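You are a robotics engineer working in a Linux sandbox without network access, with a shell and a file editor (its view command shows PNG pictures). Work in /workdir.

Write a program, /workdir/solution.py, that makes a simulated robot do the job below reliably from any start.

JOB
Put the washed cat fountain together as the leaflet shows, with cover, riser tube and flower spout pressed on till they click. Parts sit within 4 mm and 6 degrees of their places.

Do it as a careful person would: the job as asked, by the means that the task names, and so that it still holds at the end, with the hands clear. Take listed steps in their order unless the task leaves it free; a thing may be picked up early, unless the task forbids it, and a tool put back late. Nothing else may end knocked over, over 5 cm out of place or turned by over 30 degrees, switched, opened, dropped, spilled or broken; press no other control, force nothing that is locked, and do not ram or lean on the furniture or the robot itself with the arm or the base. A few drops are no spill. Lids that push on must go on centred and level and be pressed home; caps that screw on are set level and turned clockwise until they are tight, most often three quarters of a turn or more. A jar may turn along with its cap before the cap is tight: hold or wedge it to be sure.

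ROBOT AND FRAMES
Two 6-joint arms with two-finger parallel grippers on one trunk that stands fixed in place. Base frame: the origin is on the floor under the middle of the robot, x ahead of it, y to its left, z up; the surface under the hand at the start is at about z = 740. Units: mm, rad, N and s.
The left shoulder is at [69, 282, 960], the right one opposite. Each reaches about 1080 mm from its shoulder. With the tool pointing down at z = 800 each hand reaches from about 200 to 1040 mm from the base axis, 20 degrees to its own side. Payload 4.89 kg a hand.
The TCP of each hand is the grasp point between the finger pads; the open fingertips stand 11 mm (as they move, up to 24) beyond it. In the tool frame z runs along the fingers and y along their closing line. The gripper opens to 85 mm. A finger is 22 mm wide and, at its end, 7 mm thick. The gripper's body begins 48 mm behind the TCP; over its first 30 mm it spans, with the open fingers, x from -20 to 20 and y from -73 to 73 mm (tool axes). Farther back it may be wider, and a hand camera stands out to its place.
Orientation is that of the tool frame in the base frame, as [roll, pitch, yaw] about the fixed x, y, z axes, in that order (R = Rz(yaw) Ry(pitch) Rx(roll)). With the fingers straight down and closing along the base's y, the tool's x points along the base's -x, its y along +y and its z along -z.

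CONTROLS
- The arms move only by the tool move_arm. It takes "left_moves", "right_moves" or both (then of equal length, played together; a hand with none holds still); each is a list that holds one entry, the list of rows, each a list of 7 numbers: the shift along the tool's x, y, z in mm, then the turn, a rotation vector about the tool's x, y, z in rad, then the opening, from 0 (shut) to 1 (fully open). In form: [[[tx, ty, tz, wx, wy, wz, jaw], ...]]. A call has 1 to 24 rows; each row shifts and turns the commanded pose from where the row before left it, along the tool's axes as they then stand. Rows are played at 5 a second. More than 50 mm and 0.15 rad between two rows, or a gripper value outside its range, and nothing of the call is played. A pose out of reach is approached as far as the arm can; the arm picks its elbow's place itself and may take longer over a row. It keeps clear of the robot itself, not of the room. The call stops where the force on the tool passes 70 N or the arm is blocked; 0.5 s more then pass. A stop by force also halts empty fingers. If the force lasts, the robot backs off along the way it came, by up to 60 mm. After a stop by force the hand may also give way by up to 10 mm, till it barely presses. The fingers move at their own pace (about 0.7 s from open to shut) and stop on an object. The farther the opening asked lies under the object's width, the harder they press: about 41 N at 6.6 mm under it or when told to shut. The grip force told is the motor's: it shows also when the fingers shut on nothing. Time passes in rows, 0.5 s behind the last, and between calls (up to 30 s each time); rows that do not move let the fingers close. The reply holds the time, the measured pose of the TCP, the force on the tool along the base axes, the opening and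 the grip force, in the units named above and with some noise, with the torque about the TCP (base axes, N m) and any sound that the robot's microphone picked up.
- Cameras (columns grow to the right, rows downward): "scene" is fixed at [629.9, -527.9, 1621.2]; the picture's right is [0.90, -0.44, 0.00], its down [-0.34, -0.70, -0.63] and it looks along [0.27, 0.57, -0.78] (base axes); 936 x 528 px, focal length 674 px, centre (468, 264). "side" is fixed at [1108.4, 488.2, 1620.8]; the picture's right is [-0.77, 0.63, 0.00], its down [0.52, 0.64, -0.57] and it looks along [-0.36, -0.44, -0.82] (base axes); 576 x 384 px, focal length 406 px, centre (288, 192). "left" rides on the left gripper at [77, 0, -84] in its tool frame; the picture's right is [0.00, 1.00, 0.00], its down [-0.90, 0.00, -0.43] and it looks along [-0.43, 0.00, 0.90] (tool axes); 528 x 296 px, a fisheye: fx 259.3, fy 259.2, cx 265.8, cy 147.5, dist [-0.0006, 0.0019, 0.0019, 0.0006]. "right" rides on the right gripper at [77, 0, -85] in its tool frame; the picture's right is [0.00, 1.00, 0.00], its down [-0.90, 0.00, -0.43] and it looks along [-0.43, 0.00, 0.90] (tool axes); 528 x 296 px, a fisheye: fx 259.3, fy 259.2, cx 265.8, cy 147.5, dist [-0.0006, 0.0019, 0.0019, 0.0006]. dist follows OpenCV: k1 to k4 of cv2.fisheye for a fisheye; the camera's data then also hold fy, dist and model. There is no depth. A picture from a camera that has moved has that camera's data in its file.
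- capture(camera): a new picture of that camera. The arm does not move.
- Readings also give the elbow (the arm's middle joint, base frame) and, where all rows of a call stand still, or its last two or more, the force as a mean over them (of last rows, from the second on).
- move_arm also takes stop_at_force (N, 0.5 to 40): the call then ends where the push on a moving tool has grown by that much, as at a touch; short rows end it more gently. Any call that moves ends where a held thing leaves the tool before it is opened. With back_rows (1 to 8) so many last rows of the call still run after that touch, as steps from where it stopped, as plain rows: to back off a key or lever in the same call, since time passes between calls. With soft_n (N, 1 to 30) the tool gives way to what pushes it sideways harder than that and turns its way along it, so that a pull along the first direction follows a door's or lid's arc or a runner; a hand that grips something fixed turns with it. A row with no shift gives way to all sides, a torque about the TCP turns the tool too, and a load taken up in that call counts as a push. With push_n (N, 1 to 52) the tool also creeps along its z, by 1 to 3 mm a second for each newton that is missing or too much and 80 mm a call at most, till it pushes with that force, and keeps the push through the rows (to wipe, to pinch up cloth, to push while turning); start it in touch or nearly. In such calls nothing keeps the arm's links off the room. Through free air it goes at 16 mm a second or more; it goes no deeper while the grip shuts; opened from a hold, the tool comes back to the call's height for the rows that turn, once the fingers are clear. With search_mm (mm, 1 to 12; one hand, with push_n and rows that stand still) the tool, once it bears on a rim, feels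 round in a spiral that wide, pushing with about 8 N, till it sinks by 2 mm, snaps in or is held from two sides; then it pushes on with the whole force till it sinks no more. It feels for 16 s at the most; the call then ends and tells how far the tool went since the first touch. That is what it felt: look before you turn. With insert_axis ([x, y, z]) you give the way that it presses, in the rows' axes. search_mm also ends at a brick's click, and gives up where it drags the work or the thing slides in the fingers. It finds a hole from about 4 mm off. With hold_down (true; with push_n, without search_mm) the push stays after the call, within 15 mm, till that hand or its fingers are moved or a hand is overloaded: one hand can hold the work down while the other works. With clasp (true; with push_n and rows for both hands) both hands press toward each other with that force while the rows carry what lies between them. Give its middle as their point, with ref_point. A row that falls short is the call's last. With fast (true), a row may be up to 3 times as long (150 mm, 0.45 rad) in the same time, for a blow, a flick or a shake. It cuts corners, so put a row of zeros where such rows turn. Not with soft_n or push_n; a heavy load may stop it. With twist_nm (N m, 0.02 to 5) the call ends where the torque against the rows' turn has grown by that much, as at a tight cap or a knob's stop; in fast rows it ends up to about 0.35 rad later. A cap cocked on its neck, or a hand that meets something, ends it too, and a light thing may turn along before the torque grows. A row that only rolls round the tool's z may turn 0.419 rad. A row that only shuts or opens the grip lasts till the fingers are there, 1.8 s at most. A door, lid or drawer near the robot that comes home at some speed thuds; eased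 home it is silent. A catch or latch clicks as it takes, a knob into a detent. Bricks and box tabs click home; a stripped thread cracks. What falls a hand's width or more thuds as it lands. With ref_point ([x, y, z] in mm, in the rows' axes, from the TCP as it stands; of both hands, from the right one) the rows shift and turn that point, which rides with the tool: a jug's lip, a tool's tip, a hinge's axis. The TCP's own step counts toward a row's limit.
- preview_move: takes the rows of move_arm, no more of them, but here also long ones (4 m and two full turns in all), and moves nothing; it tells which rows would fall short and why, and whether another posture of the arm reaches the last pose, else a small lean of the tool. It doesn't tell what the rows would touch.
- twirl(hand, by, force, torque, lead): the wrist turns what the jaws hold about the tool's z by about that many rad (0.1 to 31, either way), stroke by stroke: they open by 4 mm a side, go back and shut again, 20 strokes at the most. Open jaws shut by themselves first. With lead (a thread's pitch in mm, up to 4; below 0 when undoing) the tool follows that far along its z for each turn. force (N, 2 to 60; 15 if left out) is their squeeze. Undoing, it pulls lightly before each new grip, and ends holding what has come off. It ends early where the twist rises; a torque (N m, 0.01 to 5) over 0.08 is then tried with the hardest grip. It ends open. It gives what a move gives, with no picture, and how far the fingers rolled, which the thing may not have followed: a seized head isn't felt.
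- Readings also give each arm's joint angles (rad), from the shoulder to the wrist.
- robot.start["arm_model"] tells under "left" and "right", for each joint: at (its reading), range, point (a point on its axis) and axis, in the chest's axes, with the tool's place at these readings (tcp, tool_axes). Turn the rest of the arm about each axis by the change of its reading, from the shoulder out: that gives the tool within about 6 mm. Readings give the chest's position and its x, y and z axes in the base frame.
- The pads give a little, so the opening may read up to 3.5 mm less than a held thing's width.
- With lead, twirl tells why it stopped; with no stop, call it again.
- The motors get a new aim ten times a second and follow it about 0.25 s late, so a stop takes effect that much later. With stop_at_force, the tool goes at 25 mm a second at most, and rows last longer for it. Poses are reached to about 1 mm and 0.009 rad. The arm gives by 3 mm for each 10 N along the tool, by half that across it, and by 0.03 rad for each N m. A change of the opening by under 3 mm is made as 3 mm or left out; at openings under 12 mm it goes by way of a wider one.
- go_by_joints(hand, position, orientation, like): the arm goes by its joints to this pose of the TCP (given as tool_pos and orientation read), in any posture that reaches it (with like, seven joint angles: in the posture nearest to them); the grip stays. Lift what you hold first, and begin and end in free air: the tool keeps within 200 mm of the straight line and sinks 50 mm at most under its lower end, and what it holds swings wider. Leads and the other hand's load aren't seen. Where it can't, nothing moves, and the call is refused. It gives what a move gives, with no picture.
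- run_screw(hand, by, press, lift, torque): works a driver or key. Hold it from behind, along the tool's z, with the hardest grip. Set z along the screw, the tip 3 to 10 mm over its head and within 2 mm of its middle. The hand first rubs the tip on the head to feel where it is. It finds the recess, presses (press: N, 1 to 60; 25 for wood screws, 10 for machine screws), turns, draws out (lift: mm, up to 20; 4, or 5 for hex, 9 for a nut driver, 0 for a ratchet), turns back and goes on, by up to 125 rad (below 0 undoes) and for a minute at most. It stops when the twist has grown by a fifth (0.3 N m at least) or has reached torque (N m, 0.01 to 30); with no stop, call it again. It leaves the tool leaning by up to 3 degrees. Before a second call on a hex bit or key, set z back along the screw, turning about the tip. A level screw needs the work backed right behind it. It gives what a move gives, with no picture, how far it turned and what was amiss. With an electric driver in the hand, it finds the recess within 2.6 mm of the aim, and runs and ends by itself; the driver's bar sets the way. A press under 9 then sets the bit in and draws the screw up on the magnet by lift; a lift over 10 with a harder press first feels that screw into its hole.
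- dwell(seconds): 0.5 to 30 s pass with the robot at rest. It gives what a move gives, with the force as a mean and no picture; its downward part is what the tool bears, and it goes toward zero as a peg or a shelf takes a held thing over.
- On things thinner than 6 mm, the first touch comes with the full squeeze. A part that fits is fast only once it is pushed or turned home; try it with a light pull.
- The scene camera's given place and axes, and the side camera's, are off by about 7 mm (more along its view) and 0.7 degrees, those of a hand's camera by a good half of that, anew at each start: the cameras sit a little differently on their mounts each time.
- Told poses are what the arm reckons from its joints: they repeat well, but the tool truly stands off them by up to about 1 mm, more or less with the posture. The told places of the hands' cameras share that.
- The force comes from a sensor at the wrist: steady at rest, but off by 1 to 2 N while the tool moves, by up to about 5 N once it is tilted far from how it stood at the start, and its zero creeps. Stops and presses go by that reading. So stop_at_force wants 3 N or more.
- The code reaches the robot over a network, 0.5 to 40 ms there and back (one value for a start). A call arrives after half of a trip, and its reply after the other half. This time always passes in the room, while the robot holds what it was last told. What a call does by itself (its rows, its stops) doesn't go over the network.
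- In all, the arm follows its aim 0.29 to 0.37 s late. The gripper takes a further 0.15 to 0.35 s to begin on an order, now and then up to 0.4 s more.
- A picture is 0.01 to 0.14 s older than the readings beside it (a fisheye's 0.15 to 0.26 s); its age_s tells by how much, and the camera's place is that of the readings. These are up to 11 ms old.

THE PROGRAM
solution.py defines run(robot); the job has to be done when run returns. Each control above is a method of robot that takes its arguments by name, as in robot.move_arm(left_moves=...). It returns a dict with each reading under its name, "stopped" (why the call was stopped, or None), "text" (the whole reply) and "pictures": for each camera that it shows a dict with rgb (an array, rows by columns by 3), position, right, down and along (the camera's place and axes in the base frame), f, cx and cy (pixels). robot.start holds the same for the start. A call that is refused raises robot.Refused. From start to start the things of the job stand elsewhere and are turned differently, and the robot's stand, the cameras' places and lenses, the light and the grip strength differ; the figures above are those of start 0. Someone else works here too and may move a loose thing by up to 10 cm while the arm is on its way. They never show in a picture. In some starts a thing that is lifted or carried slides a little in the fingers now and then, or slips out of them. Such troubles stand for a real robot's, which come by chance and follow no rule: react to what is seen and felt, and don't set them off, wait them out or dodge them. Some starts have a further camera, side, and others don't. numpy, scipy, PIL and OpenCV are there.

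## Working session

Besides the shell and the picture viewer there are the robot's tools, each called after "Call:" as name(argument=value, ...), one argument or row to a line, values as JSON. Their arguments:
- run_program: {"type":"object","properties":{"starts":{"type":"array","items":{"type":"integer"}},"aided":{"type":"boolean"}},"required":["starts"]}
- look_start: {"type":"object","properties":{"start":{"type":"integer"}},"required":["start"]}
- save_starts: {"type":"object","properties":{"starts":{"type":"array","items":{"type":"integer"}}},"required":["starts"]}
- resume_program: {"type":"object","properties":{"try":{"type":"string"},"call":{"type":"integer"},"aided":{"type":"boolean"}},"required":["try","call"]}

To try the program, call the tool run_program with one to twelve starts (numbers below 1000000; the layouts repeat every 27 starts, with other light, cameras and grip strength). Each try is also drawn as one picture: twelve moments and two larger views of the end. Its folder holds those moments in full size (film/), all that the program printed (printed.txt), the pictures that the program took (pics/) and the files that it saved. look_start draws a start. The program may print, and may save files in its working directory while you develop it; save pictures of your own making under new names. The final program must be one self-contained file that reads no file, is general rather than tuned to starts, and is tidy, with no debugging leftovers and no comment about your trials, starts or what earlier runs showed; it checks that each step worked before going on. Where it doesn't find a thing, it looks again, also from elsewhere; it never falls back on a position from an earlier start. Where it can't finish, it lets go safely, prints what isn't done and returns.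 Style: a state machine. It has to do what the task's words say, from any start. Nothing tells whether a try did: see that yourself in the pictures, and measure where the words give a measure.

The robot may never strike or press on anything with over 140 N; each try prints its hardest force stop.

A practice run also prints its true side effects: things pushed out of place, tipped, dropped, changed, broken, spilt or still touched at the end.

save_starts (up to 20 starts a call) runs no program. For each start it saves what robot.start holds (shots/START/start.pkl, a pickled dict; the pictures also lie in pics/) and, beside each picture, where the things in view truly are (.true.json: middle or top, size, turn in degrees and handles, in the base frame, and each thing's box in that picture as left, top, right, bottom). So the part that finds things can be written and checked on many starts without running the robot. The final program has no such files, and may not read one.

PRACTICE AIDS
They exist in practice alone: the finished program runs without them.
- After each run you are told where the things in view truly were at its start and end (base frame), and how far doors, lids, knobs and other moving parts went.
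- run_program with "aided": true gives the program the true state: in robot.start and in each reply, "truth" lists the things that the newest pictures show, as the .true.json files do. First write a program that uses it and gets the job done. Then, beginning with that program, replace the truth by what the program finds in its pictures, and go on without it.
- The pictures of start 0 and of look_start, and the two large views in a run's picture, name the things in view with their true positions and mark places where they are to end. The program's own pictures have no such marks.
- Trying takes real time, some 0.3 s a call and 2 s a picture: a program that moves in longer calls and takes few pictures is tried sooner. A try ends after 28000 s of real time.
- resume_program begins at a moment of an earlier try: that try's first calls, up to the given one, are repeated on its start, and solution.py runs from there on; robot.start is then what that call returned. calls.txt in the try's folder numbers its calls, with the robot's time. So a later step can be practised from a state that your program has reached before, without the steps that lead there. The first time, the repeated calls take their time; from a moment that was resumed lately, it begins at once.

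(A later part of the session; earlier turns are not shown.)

```bash
cd /workdir/dev && cat p6_hand.py p7_plan.py
```

```text
# --------------------------------------------------------------------------
# Hands. A stance is (x, y, z, yaw, pitch) of the tool; see attitude().
# --------------------------------------------------------------------------

class Setback(Exception):
    """A step did not go as planned."""


def tool_poses(stances):
    return stances[..., :3], attitude(stances[..., 3], stances[..., 4])


def stances_of(p, R):
    """The stances nearest to some tool poses."""
    yaw = bearing(R[..., 1]) - 90
    ahead = np.sum(turn(Z, yaw)[..., 0] * R[..., 2], -1)
    return np.concatenate([p, np.stack([yaw, np.degrees(np.arctan2(ahead, -R[..., 2, 2]))], -1)], -1)


def raised(stances, by):
    return stances + np.array([0, 0, by, 0, 0])


def in_steps(waypoints, stride, swing):
    """Stances along a path, at most stride mm and swing degrees apart."""
    steps = [np.zeros((0, 5))]
    for a, b in zip(waypoints, waypoints[1:]):
        count = math.ceil(max(np.linalg.norm(b[:3] - a[:3]) / stride, np.linalg.norm(b[3:] - a[3:]) / swing, 1))
        steps.append(np.linspace(a, b, count + 1)[1:])
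    return np.vstack(steps)


@dataclass
class Load:
    """A part between the fingers, with its pose in the tool's axes."""
    part: Part
    pose: Pose
    width: float

    def spheres(self):
        shape = self.part.shape
        cell = shape.radius / 6
        cloud = shape.middle + cell * (np.indices((13, 13, 13)).reshape(3, -1).T - 6)
        cloud = cloud[shape.distance(cloud) < 0.6 * cell]
        return np.c_[self.pose.apply(cloud), np.full(len(cloud), 0.3 * cell)]


class Hand:
    """One arm with its gripper and its camera."""

    def __init__(self, robot, side):
        self.robot, self.side = robot, side
        self.linkage = Linkage(robot.start["arm_model"][side], np.array(robot.start["chest position"]))
        self.outward = np.sign(self.linkage.shoulder[1])
        self.mount = Mount()
        self.opening = FULL_OPENING
        self.load = None
        self.heard_click = False
        self.read(robot.start)
        self.idle_force = self.upward_force

    def read(self, reply):
        self.pose = Pose(reply[self.side + "_tool_pos"],
                         Rotation.from_euler("xyz", reply[self.side + "_orientation"]).as_matrix())
        self.width = reply[self.side + "_width"]
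        self.upward_force = reply[self.side + "_contact_force"][2]
        self.heard_click |= any(word in str(reply.get("heard")) for word in ("snap", "click"))

    @property
    def stance(self):
        return self.unwound(stances_of(self.pose.p, self.pose.R))

    def unwound(self, stance):
        """The same stance with its yaw counted the way the wrist rolls."""
        roll = self.linkage.solve(*tool_poses(stance[None]))[1][0]
        near = bearing(stance[:2] - self.linkage.shoulder[:2]) - roll
        return np.r_[stance[:3], near + wrap(stance[3] - near), stance[4]]

    def slack(self, stances):
        """How far (mm or degrees) the stances stay inside the arm's reach and the wrist's roll."""
        reach, roll, _ = self.linkage.solve(*tool_poses(stances))
        return np.minimum(reach, self.linkage.roll_limit - np.abs(roll)) - 8

    def spheres(self, stances, opening, load=None):
        """Spheres over the arm, the hand and a load, the bulkier ones with a margin."""
        p, R = tool_poses(stances)
        riding = [finger_spheres(opening), BODY_SPHERES + (0, 0, 0, 3)] + ([load.spheres()] if load else [])
        return np.concatenate([carried(np.vstack(riding), p, R), self.linkage.body(p, R) + (0, 0, 0, 12)], 1)

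    def send(self, rows, **options):
        """Play rows of (shift, turn) at the present opening; tells whether something ended them early."""
        rows = [[*map(float, row), self.opening / FULL_OPENING] for row in rows]
        for first in range(0, len(rows), 24):
            reply = self.robot.move_arm(**{self.side + "_moves": [rows[first:first + 24]]}, **options)
            self.read(reply)
            if self.load and self.width < self.load.width - 6:
                raise Setback(f"the {self.load.part.name} left the fingers")
            if reply["stopped"]:
                return True
        return False

    def rows_to(self, waypoints, stride, swing):
        rows, before = [], self.pose
        for p, R in zip(*tool_poses(in_steps([self.stance, *waypoints], stride, swing))):
            rows.append(np.r_[before.local(p), Rotation.from_matrix(before.R.T @ R).as_rotvec()])
            before = Pose(p, R)
        return rows

    def move(self, *waypoints):
        """Go through free air and come to rest."""
        stride, swing = (28, 6) if self.load else (42, 8)
        stopped = self.send(self.rows_to(waypoints, stride, swing) + [np.zeros(6)] * 2)
        if stopped or np.linalg.norm(self.pose.p - waypoints[-1][:3]) > 15:
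            raise Setback(f"the {self.side} arm was held up on its way")

    def feel(self, stance, force=5.0):
        """Go slowly to a stance, or till the hand touches something; tells whether it did."""
        self.idle_force = self.upward_force
        return self.send(self.rows_to([stance], 4.5, 2), stop_at_force=force)

    def push_down(self, force, rows=6, **options):
        """Press with a force over what the wrist read before it last felt its way."""
        return self.send([np.zeros(6)] * rows, push_n=float(np.clip(force + self.idle_force, 1, 52)),
                         insert_axis=[float(v) for v in -self.pose.R[2]], **options)

    def feel_for_hole(self):
        """Rub the held part round on what it bears on; tells whether it sank in or is held from two sides."""
        return self.push_down(10, search_mm=5)

    def ease_off(self):
        self.push_down(1.5, rows=5)

    def wait(self):
        self.send([np.zeros(6)] * 2)

    def set_fingers(self, opening):
        self.opening = float(np.clip(opening, 0, FULL_OPENING))
        self.wait()

    def look(self):
        picture = self.robot.capture(camera=self.side)["pictures"][self.side]
        own = np.vstack([finger_spheres(self.width), PALM_SPHERES])
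        load = (self.load.part.shape, self.pose @ self.load.pose) if self.load else None
        return View(picture, self.mount, carried(own, self.pose.p[None], self.pose.R[None])[0], load)

    def measure_load(self, view):
        """Correct how the held part sits between the fingers, where it may have sunk or swung."""
        load, views, axes = self.load, [view.without_load()], self.pose.R
        shape, pose, hinge = load.part.shape, self.pose @ load.pose, axes[:, 1]
        match = fit(shape, pose, views, (0.7, 0.4, 0.7, 0.4, 2, 2), axes, reaches=(4, 3, 2))
        pads = self.pose.apply(0.6 * tip_reach(load.width) * Z)
        guesses = [Pose(pads - sunk * Z, turn(hinge, swing)) @ Pose(-pads) @ pose
                   for swing in (0, -7, 7, -15, 15) for sunk in (-6, -2, 2, 6, 10)]
        guess = search(shape, guesses, views, square_of_shifts(2, 0.5, np.cross(hinge, Z), Z))[0][1]
        slid = fit(shape, guess, views, (0.7, 0.4, 0.7, 0.4, 3, 2), axes, reaches=(4, 3, 2))
        if slid.score > match.score + 0.05 and slid.evidence > match.evidence + 5:
            match = slid
        if match.score > 0.6 * load.part.likely:
            load.pose = self.pose.inverse() @ match.pose
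        return match.score > 0.6 * load.part.likely


# --------------------------------------------------------------------------
# Planning
# --------------------------------------------------------------------------

HOVER = 80.0                            # how far over its goal a hand stops to look
STEEPEST = 76.0                         # the most that a hand pitches
PITCHES = np.arange(-180, 180, 7.5)     # of the hand against a part's axis
DEPTHS = np.arange(7.5, -2, -1.5)       # how far the fingertips may pass the held place


def stance_costs(hand, stances, openings, world, things, hover=HOVER, load=None, least=1.0):
    """How awkward each stance is; infinite where the arm can't take it, with the least gap, or hover over it."""
    slack = np.minimum(hand.slack(stances), hand.slack(raised(stances, hover)))
    costs = (stances[:, 4] / 40) ** 2 + np.clip(1 - slack / 40, 0, None) ** 2
    costs += 0.1 * np.abs(wrap(stances[:, 3] - hand.stance[3])) / 90
    for other in world.trouble:
        costs += 3 * np.exp(-np.linalg.norm(stances[:, :3] - other[:3], axis=1) / 30 - 2 * novelty(stances, [other]))
    good = np.flatnonzero((slack > 0) & (np.abs(stances[:, 4]) <= STEEPEST))
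    room = np.full(len(stances), np.inf)
    for opening in openings:
        spheres = hand.spheres(stances[good], opening, load)
        above = world.headroom(spheres) > least
        good = good[above]
        room[good] = np.minimum(room[good], clearance(spheres[above], things, 8.0))
        good = good[room[good] > least]
    result = np.full(len(stances), np.inf)
    result[good] = costs[good] + 1.5 * (1 - room[good] / 8) ** 2
    return result


def route(hand, goal, world):
    """Waypoints of the lowest clear way to a stance."""
    start, goal = hand.stance, hand.unwound(goal)

    def gaps(stances):
        spheres = hand.spheres(stances, max(hand.opening, hand.width), hand.load)
        return np.minimum(clearance(spheres, world.obstacles()), world.headroom(spheres))

    needed = min(12.0, gaps(np.array([start, goal])).min() - 1)
    for height in (0, *np.arange(max(start[2], goal[2]), 1140, 30)):
        for pull in (0, 0.08, 0.2):
            over = [np.r_[s[:2] + pull * (hand.linkage.shoulder[:2] - s[:2]), max(s[2], height), s[3:]]
                    for s in (start, goal)]
            waypoints = [s for s, end in zip(over, (start, goal)) if np.abs(s - end).max() > 1] + [goal]
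            steps = in_steps([start, *waypoints], 12, 4)
            rolls = hand.linkage.solve(*tool_poses(np.vstack([start, steps])))[1]
            if hand.slack(steps).min() > -6 and np.abs(np.diff(rolls)).max() < 40 and gaps(steps).min() > needed:
                return waypoints
    raise Setback(f"the {hand.side} arm has no clear way")


def viewpoints(hand, target, distance, world):
    """Stances from which the hand's camera looks at a point, with their costs."""
    yaws, pitches = (a.ravel() for a in np.meshgrid(np.arange(-180, 180, 15.0), (-30, -15, 0, 15, 30.0)))
    stances = np.c_[target - attitude(yaws, pitches) @ (CAMERA_AT + distance * CAMERA_AIM), yaws, pitches]
    costs = stance_costs(hand, stances, (FULL_OPENING,), world, world.obstacles(), hover=0)
    spheres = hand.spheres(stances, FULL_OPENING)
    costs[(spheres[..., 2].min(1) < TABLE_Z + 90) | (clearance(spheres, world.obstacles()) < 20)] = np.inf
    return stances, costs


def novelty(stances, earlier):
    """How far (rad) each stance is turned from the nearest of some earlier ones, up to 1.5."""
    result = np.full(len(stances), 1.5)
    for other in earlier:
        result = np.minimum(result, Rotation.from_matrix(attitude(*other[3:]).T @ tool_poses(stances)[1]).magnitude())
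    return result


def pressing_stance(hand, part, world):
    """A stance with the shut fingertips on the top of a part."""
    yaws, pitches = (a.ravel() for a in np.meshgrid(np.arange(-180, 180, 15.0), np.arange(-30, 31, 7.5)))
    tips = np.c_[7 * np.sign(pitches), 0 * yaws, np.full(len(yaws), tip_reach(0))]
    top = world.poses[part].p + part.shape.height * Z
    stances = np.c_[top - np.einsum("nij,nj->ni", attitude(yaws, pitches), tips), yaws, pitches]
    costs = stance_costs(hand, stances, (0,), world, world.obstacles(without=part), hover=45) + np.abs(pitches) / 15
    if not np.isfinite(costs.min()):
        raise Setback(f"the {part.name} can't be reached for pressing")
    return hand.unwound(stances[costs.argmin()])


@dataclass
class Plan:
    """How a part is taken, and where to. The grasp is (height, width, yaw, pitch, depth, roll) on the part."""
    hand: Hand
    grasp: np.ndarray
    opening: float
    goal: Pose
    cost: float


def grasp_stances(pose, grasps):
    """The stances that hold a placed part by some grasps, and how far their closing lines are off level."""
    height, width, yaw, pitch, depth, roll = np.moveaxis(grasps, -1, 0)
    R = pose.R @ attitude(yaw, pitch) @ turn(Z, roll)
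    p = pose.p + height[..., None] * pose.axis + (depth - tip_reach(width))[..., None] * R[..., 2]
    return stances_of(p, R), np.abs(R[..., 2, 1])


def squeezed(pose, grasp):
    """A part's pose in the tool's axes once the pads have centred and squared it."""
    height, _, yaw, pitch, _, roll = grasp
    closing, point = pose.R @ attitude(yaw, pitch) @ turn(Z, roll) @ Y, pose.apply(height * Z)
    return Pose(point * (1, 0, 1), Rotation.from_rotvec(np.cross(closing, Y)).as_matrix()) @ Pose(-point) @ pose


def best_yaws(hand, part, pose, grip, play, world, turned_freely):
    """For each pitch and depth of a grip on a placed part: the least cost and its grasp."""
    if 10 < pose.tilt < 170 and not (part.period or grip.roll):
        yaws = bearing(pose.R[2]) + np.array([0, 180])
    else:
        yaws = grip.yaw + np.arange(0, 360, 15 if turned_freely or not part.period else part.period)
    grid = np.broadcast_arrays(grip.height, grip.width, yaws[:, None, None], PITCHES[:, None], DEPTHS, grip.roll)
    grasps = np.stack(grid, -1).reshape(-1, len(grid))
    stances, slope = grasp_stances(pose, grasps)
    square = np.abs(grasps[:, 3]) == 90 if grip.roll else True
    good = np.flatnonzero(square & (slope < 0.3) & (np.abs(stances[:, 4]) <= STEEPEST))
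    costs = np.full(len(grasps), np.inf)
    costs[good] = 30 * slope[good] ** 2 + stance_costs(
        hand, stances[good], (grip.width, grip.width + play), world, world.obstacles(without=part))
    good = np.flatnonzero(np.isfinite(costs))
    own = clearance(hand.spheres(stances[good], grip.width + 13), [(part.shape, pose)], 3.0)
    costs[good[own < 1.5]] = np.inf
    size = len(PITCHES) * len(DEPTHS)
    best = costs.reshape(-1, size).argmin(0) * size + np.arange(size)
    return costs[best], grasps[best]


def plan_move(part, goal, hands, world):
    """The best way to take a part from where it is to another pose, or None."""
    for play in (13.0, 7.0):
        plans = []
        for hand, grip in ((hand, grip) for hand in hands for grip in part.grips):
            taking, grasps = best_yaws(hand, part, world.poses[part], grip, play, world, False)
            if np.isfinite(taking).any():
                leaving, _ = best_yaws(hand, part, goal, grip, 7.0, world, goal.tilt < 10 and not part.keyed)
                costs = taking + leaving + 0.25 * (DEPTHS.max() - grasps[:, 4])
                plans.append(Plan(hand, grasps[costs.argmin()], grip.width + play, goal, costs.min()))
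        best = min(plans, key=lambda plan: plan.cost, default=None)
        if best and np.isfinite(best.cost):
            return best
    return None


def placing_stance(hand, goal, world):
    """The easiest stance that brings the held part, as it sits between the fingers, to a pose; or None."""
    load, part = hand.load, hand.load.part
    free = not part.period or (goal.tilt < 10 and not part.keyed)
    spin = bearing(goal.R.T @ hand.pose.R @ load.pose.R[:, 0]) if free else 0
    R = goal.R @ turn(Z, spin + np.arange(0, 360, 3 if free else part.period)) @ load.pose.R.T
    stances = stances_of(np.zeros((len(R), 3)), R)
    stances[:, :3] = goal.p - tool_poses(stances)[1] @ load.pose.p
    costs = stance_costs(hand, raised(stances, part.drop), (load.width, load.width + 7), world, world.obstacles(),
                         hover=HOVER - 20, least=-1.0)
    costs += np.minimum(np.abs(wrap(stances[:, 3] - hand.stance[3])), 10) / 25
    costs[np.abs(R[:, 2, 1]) > 0.1] = np.inf
    return hand.unwound(stances[costs.argmin()]) if np.isfinite(costs.min()) else None


def spare_poses(part, pose, hands, world):
    """Poses on free places of the board, in easy reach, for putting down a part that now has some pose."""
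    radius = part.shape.radius
    spots = square_of_shifts(330, 22)
    spots = world.board.apply(spots[np.all(np.abs(spots[:, :2]) < BOARD.hull[:, :2].max(0) - 0.7 * radius - 10, 1)])
    probes = np.c_[spots + (BOARD.height + 10) * Z, np.full(len(spots), radius)]
    room = clearance(probes[:, None], world.obstacles(without=part), 45.0)
    shoulders = np.array([hand.linkage.shoulder for hand in hands])
    ways = np.linalg.norm(spots[:, None, :2] - shoulders[:, :2], axis=2)
    costs = np.maximum(ways.min(1), 740) + 0.2 * np.linalg.norm(spots - pose.p, axis=1) - 4 * room
    costs[room < 15] = np.inf
    for _ in range(3):
        k = costs.argmin()
        if np.isfinite(costs[k]):
            inward = bearing(shoulders[ways[k].argmin()] - spots[k])
            for tilt, spin in sorted((UPRIGHT, *part.rests)):
                for yaw in (0, 45, -45, 90, -90) if tilt or part.keyed else [0]:
                    yield resting(part.shape, lying(inward + yaw, tilt, spin), spots[k], TABLE_Z + BOARD.height)
        costs[np.linalg.norm(spots - spots[k], axis=1) < 80] = np.inf


def plan_fitting(part, hands, world):
    return plan_move(part, world.seat(part).shifted(part.drop * Z), hands, world)


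def plan_regrasp(part, hands, world):
    """A move to a spare pose from which the part can be fitted, or that at least turns it up."""
    now, fallback = world.poses[part], None
    for goal in spare_poses(part, now, hands, world):
        if goal.tilt < now.tilt + 20 and (plan := plan_move(part, goal, hands, world)):
            world.poses[part] = goal
            onward = plan_fitting(part, hands, world)
            world.poses[part] = now
            if onward:
                return plan
            if fallback is None and goal.tilt < now.tilt - 20:
                fallback = plan
    return fallback
```

```bash
cd /workdir/dev && cat p8_job.py; cat build.sh; cat sub.py
```

```text
# --------------------------------------------------------------------------
# The job, as a state machine: each state is a method that returns the next
# --------------------------------------------------------------------------

PARKED = np.array([500, 450, 1070, 0, 0.0])
SURVEY = np.array([(620, 400, 1070, 0, 0), (720, 130, 1070, 0, 0), (860, 290, 1060, 0, 10.0)])
CLOSE_UP = 200.0
SETBACKS_A_PART = 7
PRESSES_A_TRY = 3


class GiveUp(Exception):
    """The job can't be finished."""


class Job:
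    def __init__(self, robot):
        self.robot = robot
        self.hands = [Hand(robot, side) for side in ("left", "right")]
        self.hand = self.hands[0]
        self.world = World()
        self.views = []             # pictures in which the parts still being looked for may show
        self.to_do = list(LEAFLET_ORDER)
        self.plan = None
        self.calibrated = self.regrasping = self.clicked = False
        self.presses = self.setbacks = self.detours = 0

    @property
    def part(self):
        return self.to_do[0]

    def run(self):
        state = self.survey
        while state:
            try:
                state = state()
            except (Setback, self.robot.Refused) as setback:
                print(f"{state.__name__}: {setback}")
                self.setbacks += 1
                state = self.recover if self.setbacks <= SETBACKS_A_PART else self.stop
            except GiveUp as reason:
                print(reason)
                state = self.stop

    # ---- moving about ----

    def use(self, hand):
        """Work with one hand, with the other out of the way."""
        if hand is not self.hand:
            self.park(self.hand)
            self.hand = hand
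        return hand

    def park(self, hand):
        self.travel(hand, PARKED * (1, hand.outward, 1, 1, 1))

    def travel(self, hand, stance):
        if self.world.leaflet:
            hand.move(*route(hand, stance, self.world))
        else:
            hand.move(np.r_[hand.stance[:2], stance[2], hand.stance[3:]], hand.unwound(stance))

    def look_at(self, target, distance, unlike=()):
        """A picture of a place, from an easy stance that differs from some earlier ones."""
        options = []
        for hand in (hand for hand in self.hands if not hand.load):
            stances, costs = viewpoints(hand, target, distance, self.world)
            costs += 0.5 * (hand is not self.hand) - novelty(stances, unlike)
            options.append((costs.min(), stances[costs.argmin()], hand))
        cost, stance, hand = min(options, key=lambda option: option[0])
        if np.isfinite(cost):
            self.travel(self.use(hand), stance)
            self.views.append(hand.look())
        return stance

    # ---- getting to know the table ----

    def survey(self):
        """Find the board, the leaflet and the basin from high up."""
        world = self.world
        for hand in self.hands:
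            self.travel(hand, PARKED * (1, hand.outward, 1, 1, 1))
        for shift in ((0, 0), (-130, 60), (0, 160)):
            for hand in self.hands:
                for stance in SURVEY:
                    self.travel(self.use(hand), (stance + (*shift, 0, 0, 0)) * (1, hand.outward, 1, 1, 1))
                    self.views.append(hand.look())
            if world.lay_out(self.views):
                return self.calibrate
        raise GiveUp("the drying board, the leaflet or the basin was not found")

    def calibrate(self):
        """Learn how each hand's camera sits, from pictures of the basin taken all round."""
        world, from_above = self.world, list(self.views)
        for hand in (self.hand, *(hand for hand in self.hands if hand is not self.hand)):
            self.use(hand)
            taken, views = [], []
            for distance in (300, 210, 300, 210):
                stances, costs = viewpoints(hand, world.poses[BASIN].p + 30 * Z, distance, world)
                costs -= 3 * novelty(stances, taken)
                if np.isfinite(costs.min()):
                    taken.append(stances[costs.argmin()])
                    self.travel(hand, taken[-1])
                    views.append(hand.look())
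            match = fit_mount(hand.mount, views, world)
            if match.score < BASIN.likely:
                raise Setback("the basin's pictures don't agree")
            world.poses[BASIN] = match.pose
            self.views += views
        world.lay_out(from_above)
        if not world.measure_pump_seat(self.views):
            raise Setback("the pump's seat doesn't show in the basin")
        self.calibrated = True
        return self.find

    def find(self):
        """Find every part whose place isn't known, looking from more places while one is missing."""
        world = self.world
        held = self.part if self.plan and self.plan.hand.load else None
        places = [world.last_seen[part].p for part in world.missing() if part in world.last_seen and part is not held]
        places = places[:1] * 3 + list(world.board.apply([(x, y, 0) for x in (-270, 0, 270) for y in (-110, 110)]))
        taken = []
        if self.views:
            world.take_stock(self.views, held)
        while places and set(world.missing()) - {held}:
            taken.append(self.look_at(np.r_[places.pop(0)[:2], TABLE_Z + 30], 280, taken))
            world.take_stock(self.views, held)
        self.views = []
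        for part in {BASIN, self.part} - {held}:
            if part not in world.poses:
                raise GiveUp(f"the {part.name} was not found")
        if held:
            return self.carry
        return self.inspect if self.part in world.last_seen else self.choose

    def inspect(self):
        """Look closely, from three sides, at a part that has moved or fallen."""
        part, world = self.part, self.world
        self.detours += 1
        if self.detours > 7:
            raise Setback(f"the {part.name} keeps turning up elsewhere")
        middle = world.poses[part].apply(part.shape.middle)
        self.views, taken = [], []
        for _ in range(3):
            taken.append(self.look_at(middle, CLOSE_UP, taken))
        if world.seated(part):
            return self.verify if self.presses <= PRESSES_A_TRY else self.choose
        match = examine_leaning(part, middle[:2], self.views, world) if self.views else Match()
        if not match.proves(part):
            world.lose(part)
            return self.find
        world.poses[part] = match.pose
        world.last_seen.pop(part, None)
        return self.choose

    # ---- taking a part ----

    def choose(self):
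        """Plan how to fit the next part, or else how to put it down so that it can be."""
        self.plan = plan_fitting(self.part, self.hands, self.world)
        self.regrasping = self.plan is None
        if self.regrasping:
            self.plan = plan_regrasp(self.part, self.hands, self.world)
        if self.plan is None:
            raise Setback(f"there is no way to take the {self.part.name}")
        return self.approach

    def picking_stance(self):
        return self.hand.unwound(grasp_stances(self.world.poses[self.part], self.plan.grasp)[0])

    def approach(self):
        """Come down over the part, looking twice, since someone may move it."""
        hand, part, world = self.use(self.plan.hand), self.part, self.world
        hand.opening = self.plan.opening
        self.travel(hand, raised(self.picking_stance(), HOVER))
        views = [hand.look()]
        others_there = self.detours > 2 or world.check_loose_parts(views[0], without=part)
        self.detours += not others_there
        if world.still_there(part, views) and others_there:
            stance = self.picking_stance()
            tips = carried(finger_spheres(hand.opening), *tool_poses(stance[None]))[..., 2].min()
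            if hand.feel(raised(stance, max(world.top(part) + 8 - tips, 20))):
                raise Setback(f"the hand touched something over the {part.name}")
            hand.wait()
            views.append(hand.look())
            if world.still_there(part, views):
                return self.grasp
            hand.move(raised(stance, HOVER))
        self.views = views[-1:]
        return self.find if world.missing() else self.inspect

    def grasp(self):
        hand, part, world = self.hand, self.part, self.world
        stance, width = self.picking_stance(), self.plan.grasp[1]
        hand.move(np.r_[stance[:2], hand.stance[2], stance[3:]])
        if hand.feel(stance) and hand.pose.p[2] > stance[2] + 2:
            raise Setback(f"the fingers met something beside the {part.name}")
        hand.set_fingers(0)
        if not width - 4.5 < hand.width < width + 3.5:
            raise Setback(f"the fingers shut to {hand.width:.0f} mm on the {part.name}")
        hand.load = Load(part, squeezed(hand.pose.inverse() @ world.poses.pop(part), self.plan.grasp), hand.width)
        self.clicked, self.presses = False, 0
        hand.move(raised(hand.stance, HOVER))
        return self.set_aside if self.regrasping else self.carry

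    def let_go(self):
        """Open the fingers a little and rise clear of the part."""
        hand = self.hand
        load, hand.load = hand.load, None
        self.world.poses[load.part] = hand.pose @ load.pose
        hand.set_fingers(load.width + 9)
        hand.move(raised(hand.stance, np.clip(self.world.top(load.part) + 60 - hand.pose.p[2], 50, HOVER)))

    def put_down(self, goals):
        """Put the held part down at the first of some poses that the hand can bring it to."""
        hand, world, part = self.hand, self.world, self.hand.load.part
        for goal in goals:
            stance = placing_stance(hand, goal, world)
            if stance is not None:
                self.travel(hand, raised(stance, HOVER - 20))
                hand.move(raised(stance, 25))
                hand.feel(raised(stance, -4), 4.0)
                self.let_go()
                world.poses[part] = goal
                return
        raise GiveUp(f"there is no place to put the {part.name} down")

    def spare_poses(self):
        return spare_poses(self.hand.load.part, self.hand.pose @ self.hand.load.pose, self.hands, self.world)

    def set_aside(self):
        """Put the held part down on a spare place, to take it anew."""
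        self.hand.measure_load(self.hand.look())
        self.put_down(chain([self.plan.goal] * self.regrasping, self.spare_poses()))
        return self.choose

    # ---- fitting it ----

    def carry(self):
        """Bring the part over its place; measure that place and how the part is held."""
        hand, world, part = self.use(self.plan.hand), self.world, self.part
        stance = placing_stance(hand, world.seat(part), world)
        if stance is None:
            return self.set_aside
        hover = raised(stance, world.top(*world.mounted) + 16 - world.seat(part).p[2])
        beside = hover + np.outer((1, -1), np.r_[attitude(*hover[3:])[:, 1] * (part.shape.radius + 22), 0, 0])
        costs = stance_costs(hand, beside, (hand.width,), world, world.obstacles(), hover=0, load=hand.load)
        costs += np.linalg.norm(beside[:, :3] - hand.pose.p, axis=1) / 200
        self.views = []
        for stop in [beside[costs.argmin()], hover] if np.isfinite(costs.min()) else [hover]:
            self.travel(hand, stop)
            self.views.append(hand.look())
        if not hand.measure_load(self.views[-1]):
            raise Setback(f"the {part.name} doesn't show between the fingers as it was taken")
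        if not world.track_fountain(self.views):
            world.lose(BASIN)
            return self.find
        world.measure_base(part, self.views)
        return self.insert

    def insert(self):
        """Lower the part onto its place, feeling for it if it catches on a rim."""
        hand, part = self.hand, self.part
        seat = self.world.seat(part)
        stance = placing_stance(hand, seat, self.world)
        if stance is None:
            return self.set_aside
        hand.heard_click = False
        self.travel(hand, np.r_[stance[:2], hand.stance[2], stance[3:]])
        hand.feel(raised(stance, -3), 4.0)
        hand.push_down(9, rows=9)
        highest = stance[2] + (part.drop + part.lead) / 2 + 0.5
        if hand.pose.p[2] > highest and not hand.heard_click and hand.feel_for_hole():
            highest = stance[2] + part.lead - 1.5
        if hand.pose.p[2] > highest and not hand.heard_click:
            raise Setback(f"the {part.name} stays {hand.pose.p[2] - stance[2]:.0f} mm over its place")
        hand.ease_off()
        self.clicked = hand.heard_click
        self.let_go()
        self.world.poses[part] = seat
        return self.verify

    def verify(self):
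        """See that the part sits in its place, from other sides if need be."""
        part, world = self.part, self.world
        self.views = [self.hand.look()]
        taken = [self.hand.stance]
        world.track_fountain(self.views)
        while not world.seen_seated(part, self.views[-1]):
            if len(taken) > 2:
                raise Setback(f"the {part.name} doesn't sit in its place")
            taken.append(self.look_at(world.seat(part).p, CLOSE_UP, taken))
        return self.confirm

    def confirm(self):
        """Tick a seated part off, once it has clicked if it has to."""
        if self.part.clicks and not self.clicked:
            return self.press
        self.world.mount(self.to_do.pop(0))
        self.presses = self.setbacks = self.detours = 0
        self.clicked, self.views = False, []
        if not self.to_do:
            return self.stop
        return self.choose if self.part in self.world.poses else self.find

    def press(self):
        """Press the part home with the shut fingertips, till it clicks."""
        hand, part = self.hand, self.part
        self.presses += 1
        if self.presses > PRESSES_A_TRY:
            raise Setback(f"the {part.name} doesn't click")
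        stance = pressing_stance(hand, part, self.world)
        hand.opening = 0.0
        self.travel(hand, raised(stance, 45))
        hand.move(raised(stance, 8))
        hand.heard_click = False
        if hand.feel(raised(stance, -5)):
            for force in (34, 52):
                if not hand.heard_click:
                    hand.push_down(force, rows=8)
            hand.ease_off()
        self.clicked = hand.heard_click
        hand.move(raised(stance, 45))
        hand.set_fingers(60)
        return self.verify

    # ---- when things go wrong, and at the end ----

    def get_clear(self):
        """Let go of what isn't properly held, and rise."""
        hand = self.hand
        if hand.load and hand.width < hand.load.width - 6:
            self.world.poses[hand.load.part] = hand.pose @ hand.load.pose
            hand.load = None
        elif not hand.load and hand.width > hand.opening + 3:
            hand.set_fingers(hand.width + 9)
        hand.move(raised(hand.stance, np.clip(TABLE_Z + 180 - hand.pose.p[2], 5, HOVER + 30)))

    def recover(self):
        """Get clear, then take stock again."""
        self.world.trouble.append(self.hand.stance)
        self.get_clear()
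        if self.hand.load:
            return self.set_aside if self.regrasping else self.carry
        self.hand.set_fingers(FULL_OPENING)
        self.views, self.detours = [], 0
        if not self.calibrated:
            return self.survey
        self.world.lose(self.part)
        return self.find

    def stop(self):
        """Leave the hands empty and clear, and tell what isn't done."""
        try:
            self.get_clear()
            if self.hand.load:
                self.put_down(self.spare_poses())
            self.park(self.hand)
        except (Setback, GiveUp, self.robot.Refused) as setback:
            print(f"stop: {setback}")
        if self.to_do:
            print("Not fitted: " + ", ".join(part.name for part in self.to_do))
        else:
            print("The fountain is put together.")


def run(robot):
    Job(robot).run()
#!/bin/bash
cd /workdir
cat dev/p0_*.py dev/p1_*.py dev/p2_*.py dev/p3_vision.py dev/p3_vision_b.py dev/p[4-9]_*.py > solution.py
[ "$1" = final ] || cat dev/hooks.py >> solution.py
python -c "import ast,sys; ast.parse(open('solution.py').read())" && wc -l solution.py
def sub(p,a,b):
    p='/workdir/dev/'+p; s=open(p).read(); assert s.count(a)==1,(p,a,s.count(a)); open(p,'w').write(s.replace(a,b))
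def between(p,a,b,new):
    "replace from marker a up to (not including) marker b; b=None: to the end"
    p='/workdir/dev/'+p; s=open(p).read(); assert s.count(a)==1,(p,a,s.count(a)); i=s.index(a); j=len(s) if b is None else s.index(b,i+1)
    open(p,'w').write(s[:i]+new+s[j:])
```

```bash
cd /workdir/dev && cat hooks.py lib.py lg.sh sum.py; ls
```

```text
# ======== development hooks (not part of the final program) ========
import pickle as _pk, time as _tm
np.set_printoptions(precision=1, suppress=True, linewidth=200)
_TN={BASIN:'fountain basin',PUMP:'fountain pump',IMPELLER:'pump impeller',COVER:'impeller cover',TUBE:'riser tube',DISH:'drinking dish',RING:'carbon filter ring',FLOWER:'flower spout'}
_LOG=open('log.txt','w'); _print=print
def _say(*a,**k): _print(*a,file=_LOG,flush=True)
def print(*a,**k): _print(*a); _say('!!',*a)
class _D: truth={}; t=0; log=[]; npic=0; job=None; t0=_tm.time()
class _Spy:
    def __init__(s,r): s._r=r; s.start=r.start; s.Refused=r.Refused; s._note(r.start)
    def _note(s,o):
        for t in o.get('truth') or []: _D.truth[t['name']]=t
        _D.t=o.get('t',_D.t)
    def move_arm(s,**k):
        o=s._r.move_arm(**k); s._note(o); side='left' if 'left_moves' in k else 'right'
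        extra={a:b for a,b in k.items() if not a.endswith('moves') and a!='insert_axis'}
        other=[l for l in o['text'].split('\n') if l and not l.startswith(('left_','right_','t:','chest','truth','left joints allow','right joints allow'))]
        if True:
            _say('      move t=%.1f'%o['t'],len(k[side+'_moves'][0]),extra,'p',np.array(o[side+'_tool_pos']),'F',np.array(o[side+'_contact_force']),'w',o[side+'_width'],[l[:60] if 'as much as was asked' in l else l[:250] for l in other])
        return o
    def capture(s,**k):
        o=s._r.capture(**k); s._note(o); _D.npic+=1; return o
def _err(part,pose):
    t=_D.truth.get(_TN[part])
    if not t or pose is None: return ''
    h=pose.apply(part.shape.hull); c=(h.min(0)+h.max(0))/2
    return 'ERR %s tilt %s'%(c-t['centre'],t['tilt'])+(' dyaw %.0f'%wrap(pose.yaw-t['yaw'],part.period) if part.period else '')
def _fmt(part,m):
    return '%s none'%part.name if m.pose is None else '%s %.2f seen %.2f at %s tilt %.1f yaw %.0f %s'%(part.name,m.score,m.seen,m.pose.p,m.pose.tilt,m.pose.yaw,_err(part,m.pose))
_examine=examine
def examine(part,xy,reach,views,world,*a):
    m=_examine(part,xy,reach,views,world,*a); _say('    examine',[v.n for v in views][-3:],_fmt(part,m))
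    _D.log.append(('examine',part.name,np.array(xy),reach,[v.n for v in views],a,m.score,m.pose and (m.pose.p,m.pose.R),{p.name:(q.p,q.R) for p,q in world.poses.items()})); return m
_exl=examine_leaning
def examine_leaning(part,xy,views,world):
    m=_exl(part,xy,views,world); _say('    leaning',[v.n for v in views],_fmt(part,m))
    _D.log.append(('leaning',part.name,np.array(xy),0,[v.n for v in views],(),m.score,(m.pose.p,m.pose.R),{p.name:(q.p,q.R) for p,q in world.poses.items()})); return m
_look=Hand.look
_views=[]
def _hl(self):
    v=_look(self); v.n=len(_views)
    _views.append(dict(side=self.side,rgb=v.rgb.astype(np.uint8),told=(v.told.p,v.told.R),focal=v.focal,centre=v.centre,fisheye=v.fisheye,blockers=v.blockers,tool=(self.pose.p,self.pose.R),width=self.width,
        load=self.load and (self.load.part.name,v.load[1].p,v.load[1].R),truth=dict(_D.truth),state=_D.state)); return v
Hand.look=_hl
_ml=Hand.measure_load
def _hml(hand,view):
    b=hand.load.pose; r=_ml(hand,view); n=hand.load.pose
    _say('    in hand',r,'shift',n.p-b.p,'turn',np.degrees(Rotation.from_matrix(n.R@b.R.T).as_rotvec()),_err(hand.load.part,hand.pose@n),'NOMINAL',_err(hand.load.part,hand.pose@b)[4:].split('tilt')[0]); return r
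Hand.measure_load=_hml
_cal=fit_mount
def fit_mount(mount,views,world):
    m=_cal(mount,views,world); _say('    mount',mount.error[:3],np.degrees(mount.error[3:])*10,_fmt(BASIN,m)); return m
_lose=World.lose
def _wl(w,part): _say('    LOSE',part.name); _lose(w,part)
World.lose=_wl
def _wrap(name):
    f=getattr(Job,name)
    def g(self):
        _D.state=name
        _say('%s [%s] t=%.0f real %.0f %s %s'%(name.upper(),self.to_do[0].name if self.to_do else '',_D.t,_tm.time()-_D.t0,self.hand.side,self.hand.stance),flush=True)
        r=f(self)
        if name=='choose' and r.__name__=='approach': _say('    plan',self.plan.hand.side,'grasp',self.plan.grasp,'pick',self.plan.hand.unwound(grasp_stances(self.world.poses[self.part],self.plan.grasp)[0]),'cost %.1f'%self.plan.cost,'REGRASP'*self.regrasping)
        if name=='grasp' and self.hand.load: _say('    width',self.hand.load.width)
        return r
    g.__name__=name; setattr(Job,name,g)
for _n in STATES if 'STATES' in globals() else 'survey calibrate find inspect choose approach grasp set_aside carry insert verify confirm press recover stop'.split(): _wrap(_n)
def run(robot):
    job=Job(_Spy(robot))
    try: job.run()
    finally:
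        w=job.world
        _pk.dump(dict(views=_views[:80],log=_D.log,mounts={h.side:h.mount.error for h in job.hands},board=w.board and (w.board.p,w.board.R),leaflet=w.leaflet and (w.leaflet.p,w.leaflet.R),start={k:v for k,v in robot.start.items() if k!='pictures'}),open('dbg.pkl','wb'))
        _say('END t=%.0f real %.0f pics %d'%(_D.t,_tm.time()-_D.t0,_D.npic))
import pickle, sys, glob, json, time, os
if os.path.exists('/workdir/v/m.png'): os.remove('/workdir/v/m.png')
for f in sorted(glob.glob('/workdir/dev/p[0-9]*.py')): exec(compile(open(f).read(),f,'exec'))
np.set_printoptions(precision=2,suppress=True,linewidth=160)
def overlay(view,shape,pose,half=None,sc=4,things=(),size=360,draw=True):
    c=view.project(pose.apply(shape.middle)); 
    if half is None: half=1.15*shape.radius*view.focal[0]/np.linalg.norm(view.pose.p-pose.apply(shape.middle))
    sc=size/2/half
    M=np.array([[sc,0,size/2-sc*c[0]],[0,sc,size/2-sc*c[1]]])
    im=cv2.warpAffine((255*(view.rgb/255)**0.75).astype(np.uint8),M,(size,size),flags=cv2.INTER_CUBIC)[...,::-1].copy()
    if draw:
        o=Outline(shape,pose,view,things)
        if len(o.points):
            px,n=o.in_picture(pose)
            for p,ct in zip(px*sc+M[:,2],o.contrasts): cv2.circle(im,tuple(int(round(v*8)) for v in p),8,(0,0,255) if ct else (255,255,0),-1,cv2.LINE_AA,3)
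    return im
def grid(ims,cols,out='/workdir/v/m.png'):
    h=max(i.shape[0] for i in ims); w=max(i.shape[1] for i in ims)
    M=np.zeros((-(-len(ims)//cols)*h,cols*w,3),np.uint8)
    for k,i in enumerate(ims): M[k//cols*h:k//cols*h+i.shape[0],k%cols*w:k%cols*w+i.shape[1]]=i
    cv2.imwrite(out,M)
SH={'fountain basin':BASIN,'fountain pump':PUMP,'pump impeller':IMPELLER,'impeller cover':COVER,'riser tube':TUBE,'drinking dish':DISH,'carbon filter ring':RING,'flower spout':FLOWER}; TN={v:k for k,v in SH.items()}
def hand_spheres(w): return np.vstack([finger_spheres(w),PALM_SPHERES])
def load_survey(s,fixed=False):
    st,log,T=pickle.load(open(f'/workdir/data/survey{s}.pkl','rb'))
    M={c:Mount() for c in ('left','right','scene','side')}
    vs=[View(p,M[c],carried(hand_spheres(85),np.array([o[c+'_tool_pos']]),Rotation.from_euler('xyz',o[c+'_orientation']).as_matrix()[None])[0]) if c in('left','right') else View(p,M[c]) for c,p,o in log if fixed or c in('left','right')]
    return vs,T,M
def load_run(folder):
    d=pickle.load(open(f'/workdir/runs/{folder}/dbg.pkl','rb')); M={s:Mount() for s in d['mounts']}
    for s in M: M[s].error=d['mounts'][s]
    vs=[]
    for n,v in enumerate(d['views']):
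        p,R=v['told']
        pic=dict(rgb=v['rgb'],position=p,right=R[:,0],down=R[:,1],along=R[:,2],f=v['focal'][0],fy=v['focal'][1],cx=v['centre'][0]+.5,cy=v['centre'][1]+.5,dist=v['fisheye'],model='fisheye')
        ld=v['load'] and (PN[v['load'][0]].shape,Pose(*v['load'][1:]))
        w=View(pic,M[v['side']],v['blockers'],ld); w.n=n; w.truth=v['truth']; w.state=v['state']; w.tool=Pose(*v['tool']); w.width=v['width']; w.loadname=v['load'] and v['load'][0]; vs.append(w)
    return vs,d
PN={p.name:p for p in SH.values()}
def load_near(name):
    out=[]
    for r,rgb,(p,R),f,c,dist,bl,Q,size in pickle.load(open('/workdir/data/near.pkl','rb'))[name]:
        v=View(dict(rgb=rgb,position=p,right=R[:,0],down=R[:,1],along=R[:,2],f=f[0],fy=f[1],cx=c[0]+.5,cy=c[1]+.5,dist=dist,model='fisheye'),Mount(),bl); v.size=size; v.run=r; out.append((v,Pose(*Q)))
    return out
def world_at(d,n):
    "the world as it was when view n was first examined"
    e=next(e for e in d['log'] if n in e[4][-1:])
    w=World(); w.board=Pose(*d['board']); w.leaflet=Pose(*d['leaflet']); w.poses={PN[k]:Pose(*q) for k,q in e[8].items()}; return w
def fmt(part,m,t):
    if m.pose is None: return 'none'
    h=m.pose.apply(part.shape.hull); return '%.2f ev %.0f tilt %.0f/%s err %s'%(m.score,m.evidence,m.pose.tilt,t['tilt'],m.pose.apply(part.shape.middle)-t['centre'])
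#!/bin/bash
# lg.sh run_start 'from regex' n [width] : log lines without plain moves
sed -n "/$2/,\$p" /workdir/runs/$1/log.txt | grep -v '^      move t=[0-9.]* [0-9]* {} .*\[\]$' | head -$3 | cut -c1-${4:-170}
import sys,glob,re
for f in sorted(glob.glob(f'/workdir/runs/{sys.argv[1]}_*/log.txt'),key=lambda f:int(re.findall(r'start(\d+)',f)[0])):
    L=open(f).read().split('\n'); print(f.split('/')[3],L[-2][:60])
    for i,l in enumerate(L):
        if l.startswith('!!') and 'put together' not in l: print('   ',i+1,l[:110])
        elif 'LOSE' in l or 'REGRASP' in l or 'since the first' in l: print('   ',i+1,re.sub(r'.*since the first touch','search',l.strip())[:70])
base0.py
build.sh
crop.py
hooks.py
lg.sh
lib.py
mont.py
p0_head.py
p1_geometry.py
p2_shapes.py
p3_vision.py
p3_vision_b.py
p4_arm.py
p5_world.py
p6_hand.py
p7_plan.py
p8_job.py
solution_017_dev.txt
sub.py
sum.py
t_9.py
t_a.py
t_bias.py
t_ch.py
t_dims.py
t_events.py
t_find.py
t_flip.py
t_geo.py
t_geo2.py
t_hand.py
t_inhand.py
t_kin.py
t_lf.py
t_lf2.py
t_mc.py
t_panel.py
t_plan.py
t_ring.py
t_seat.py
t_sv.py
t_worlds.py
```

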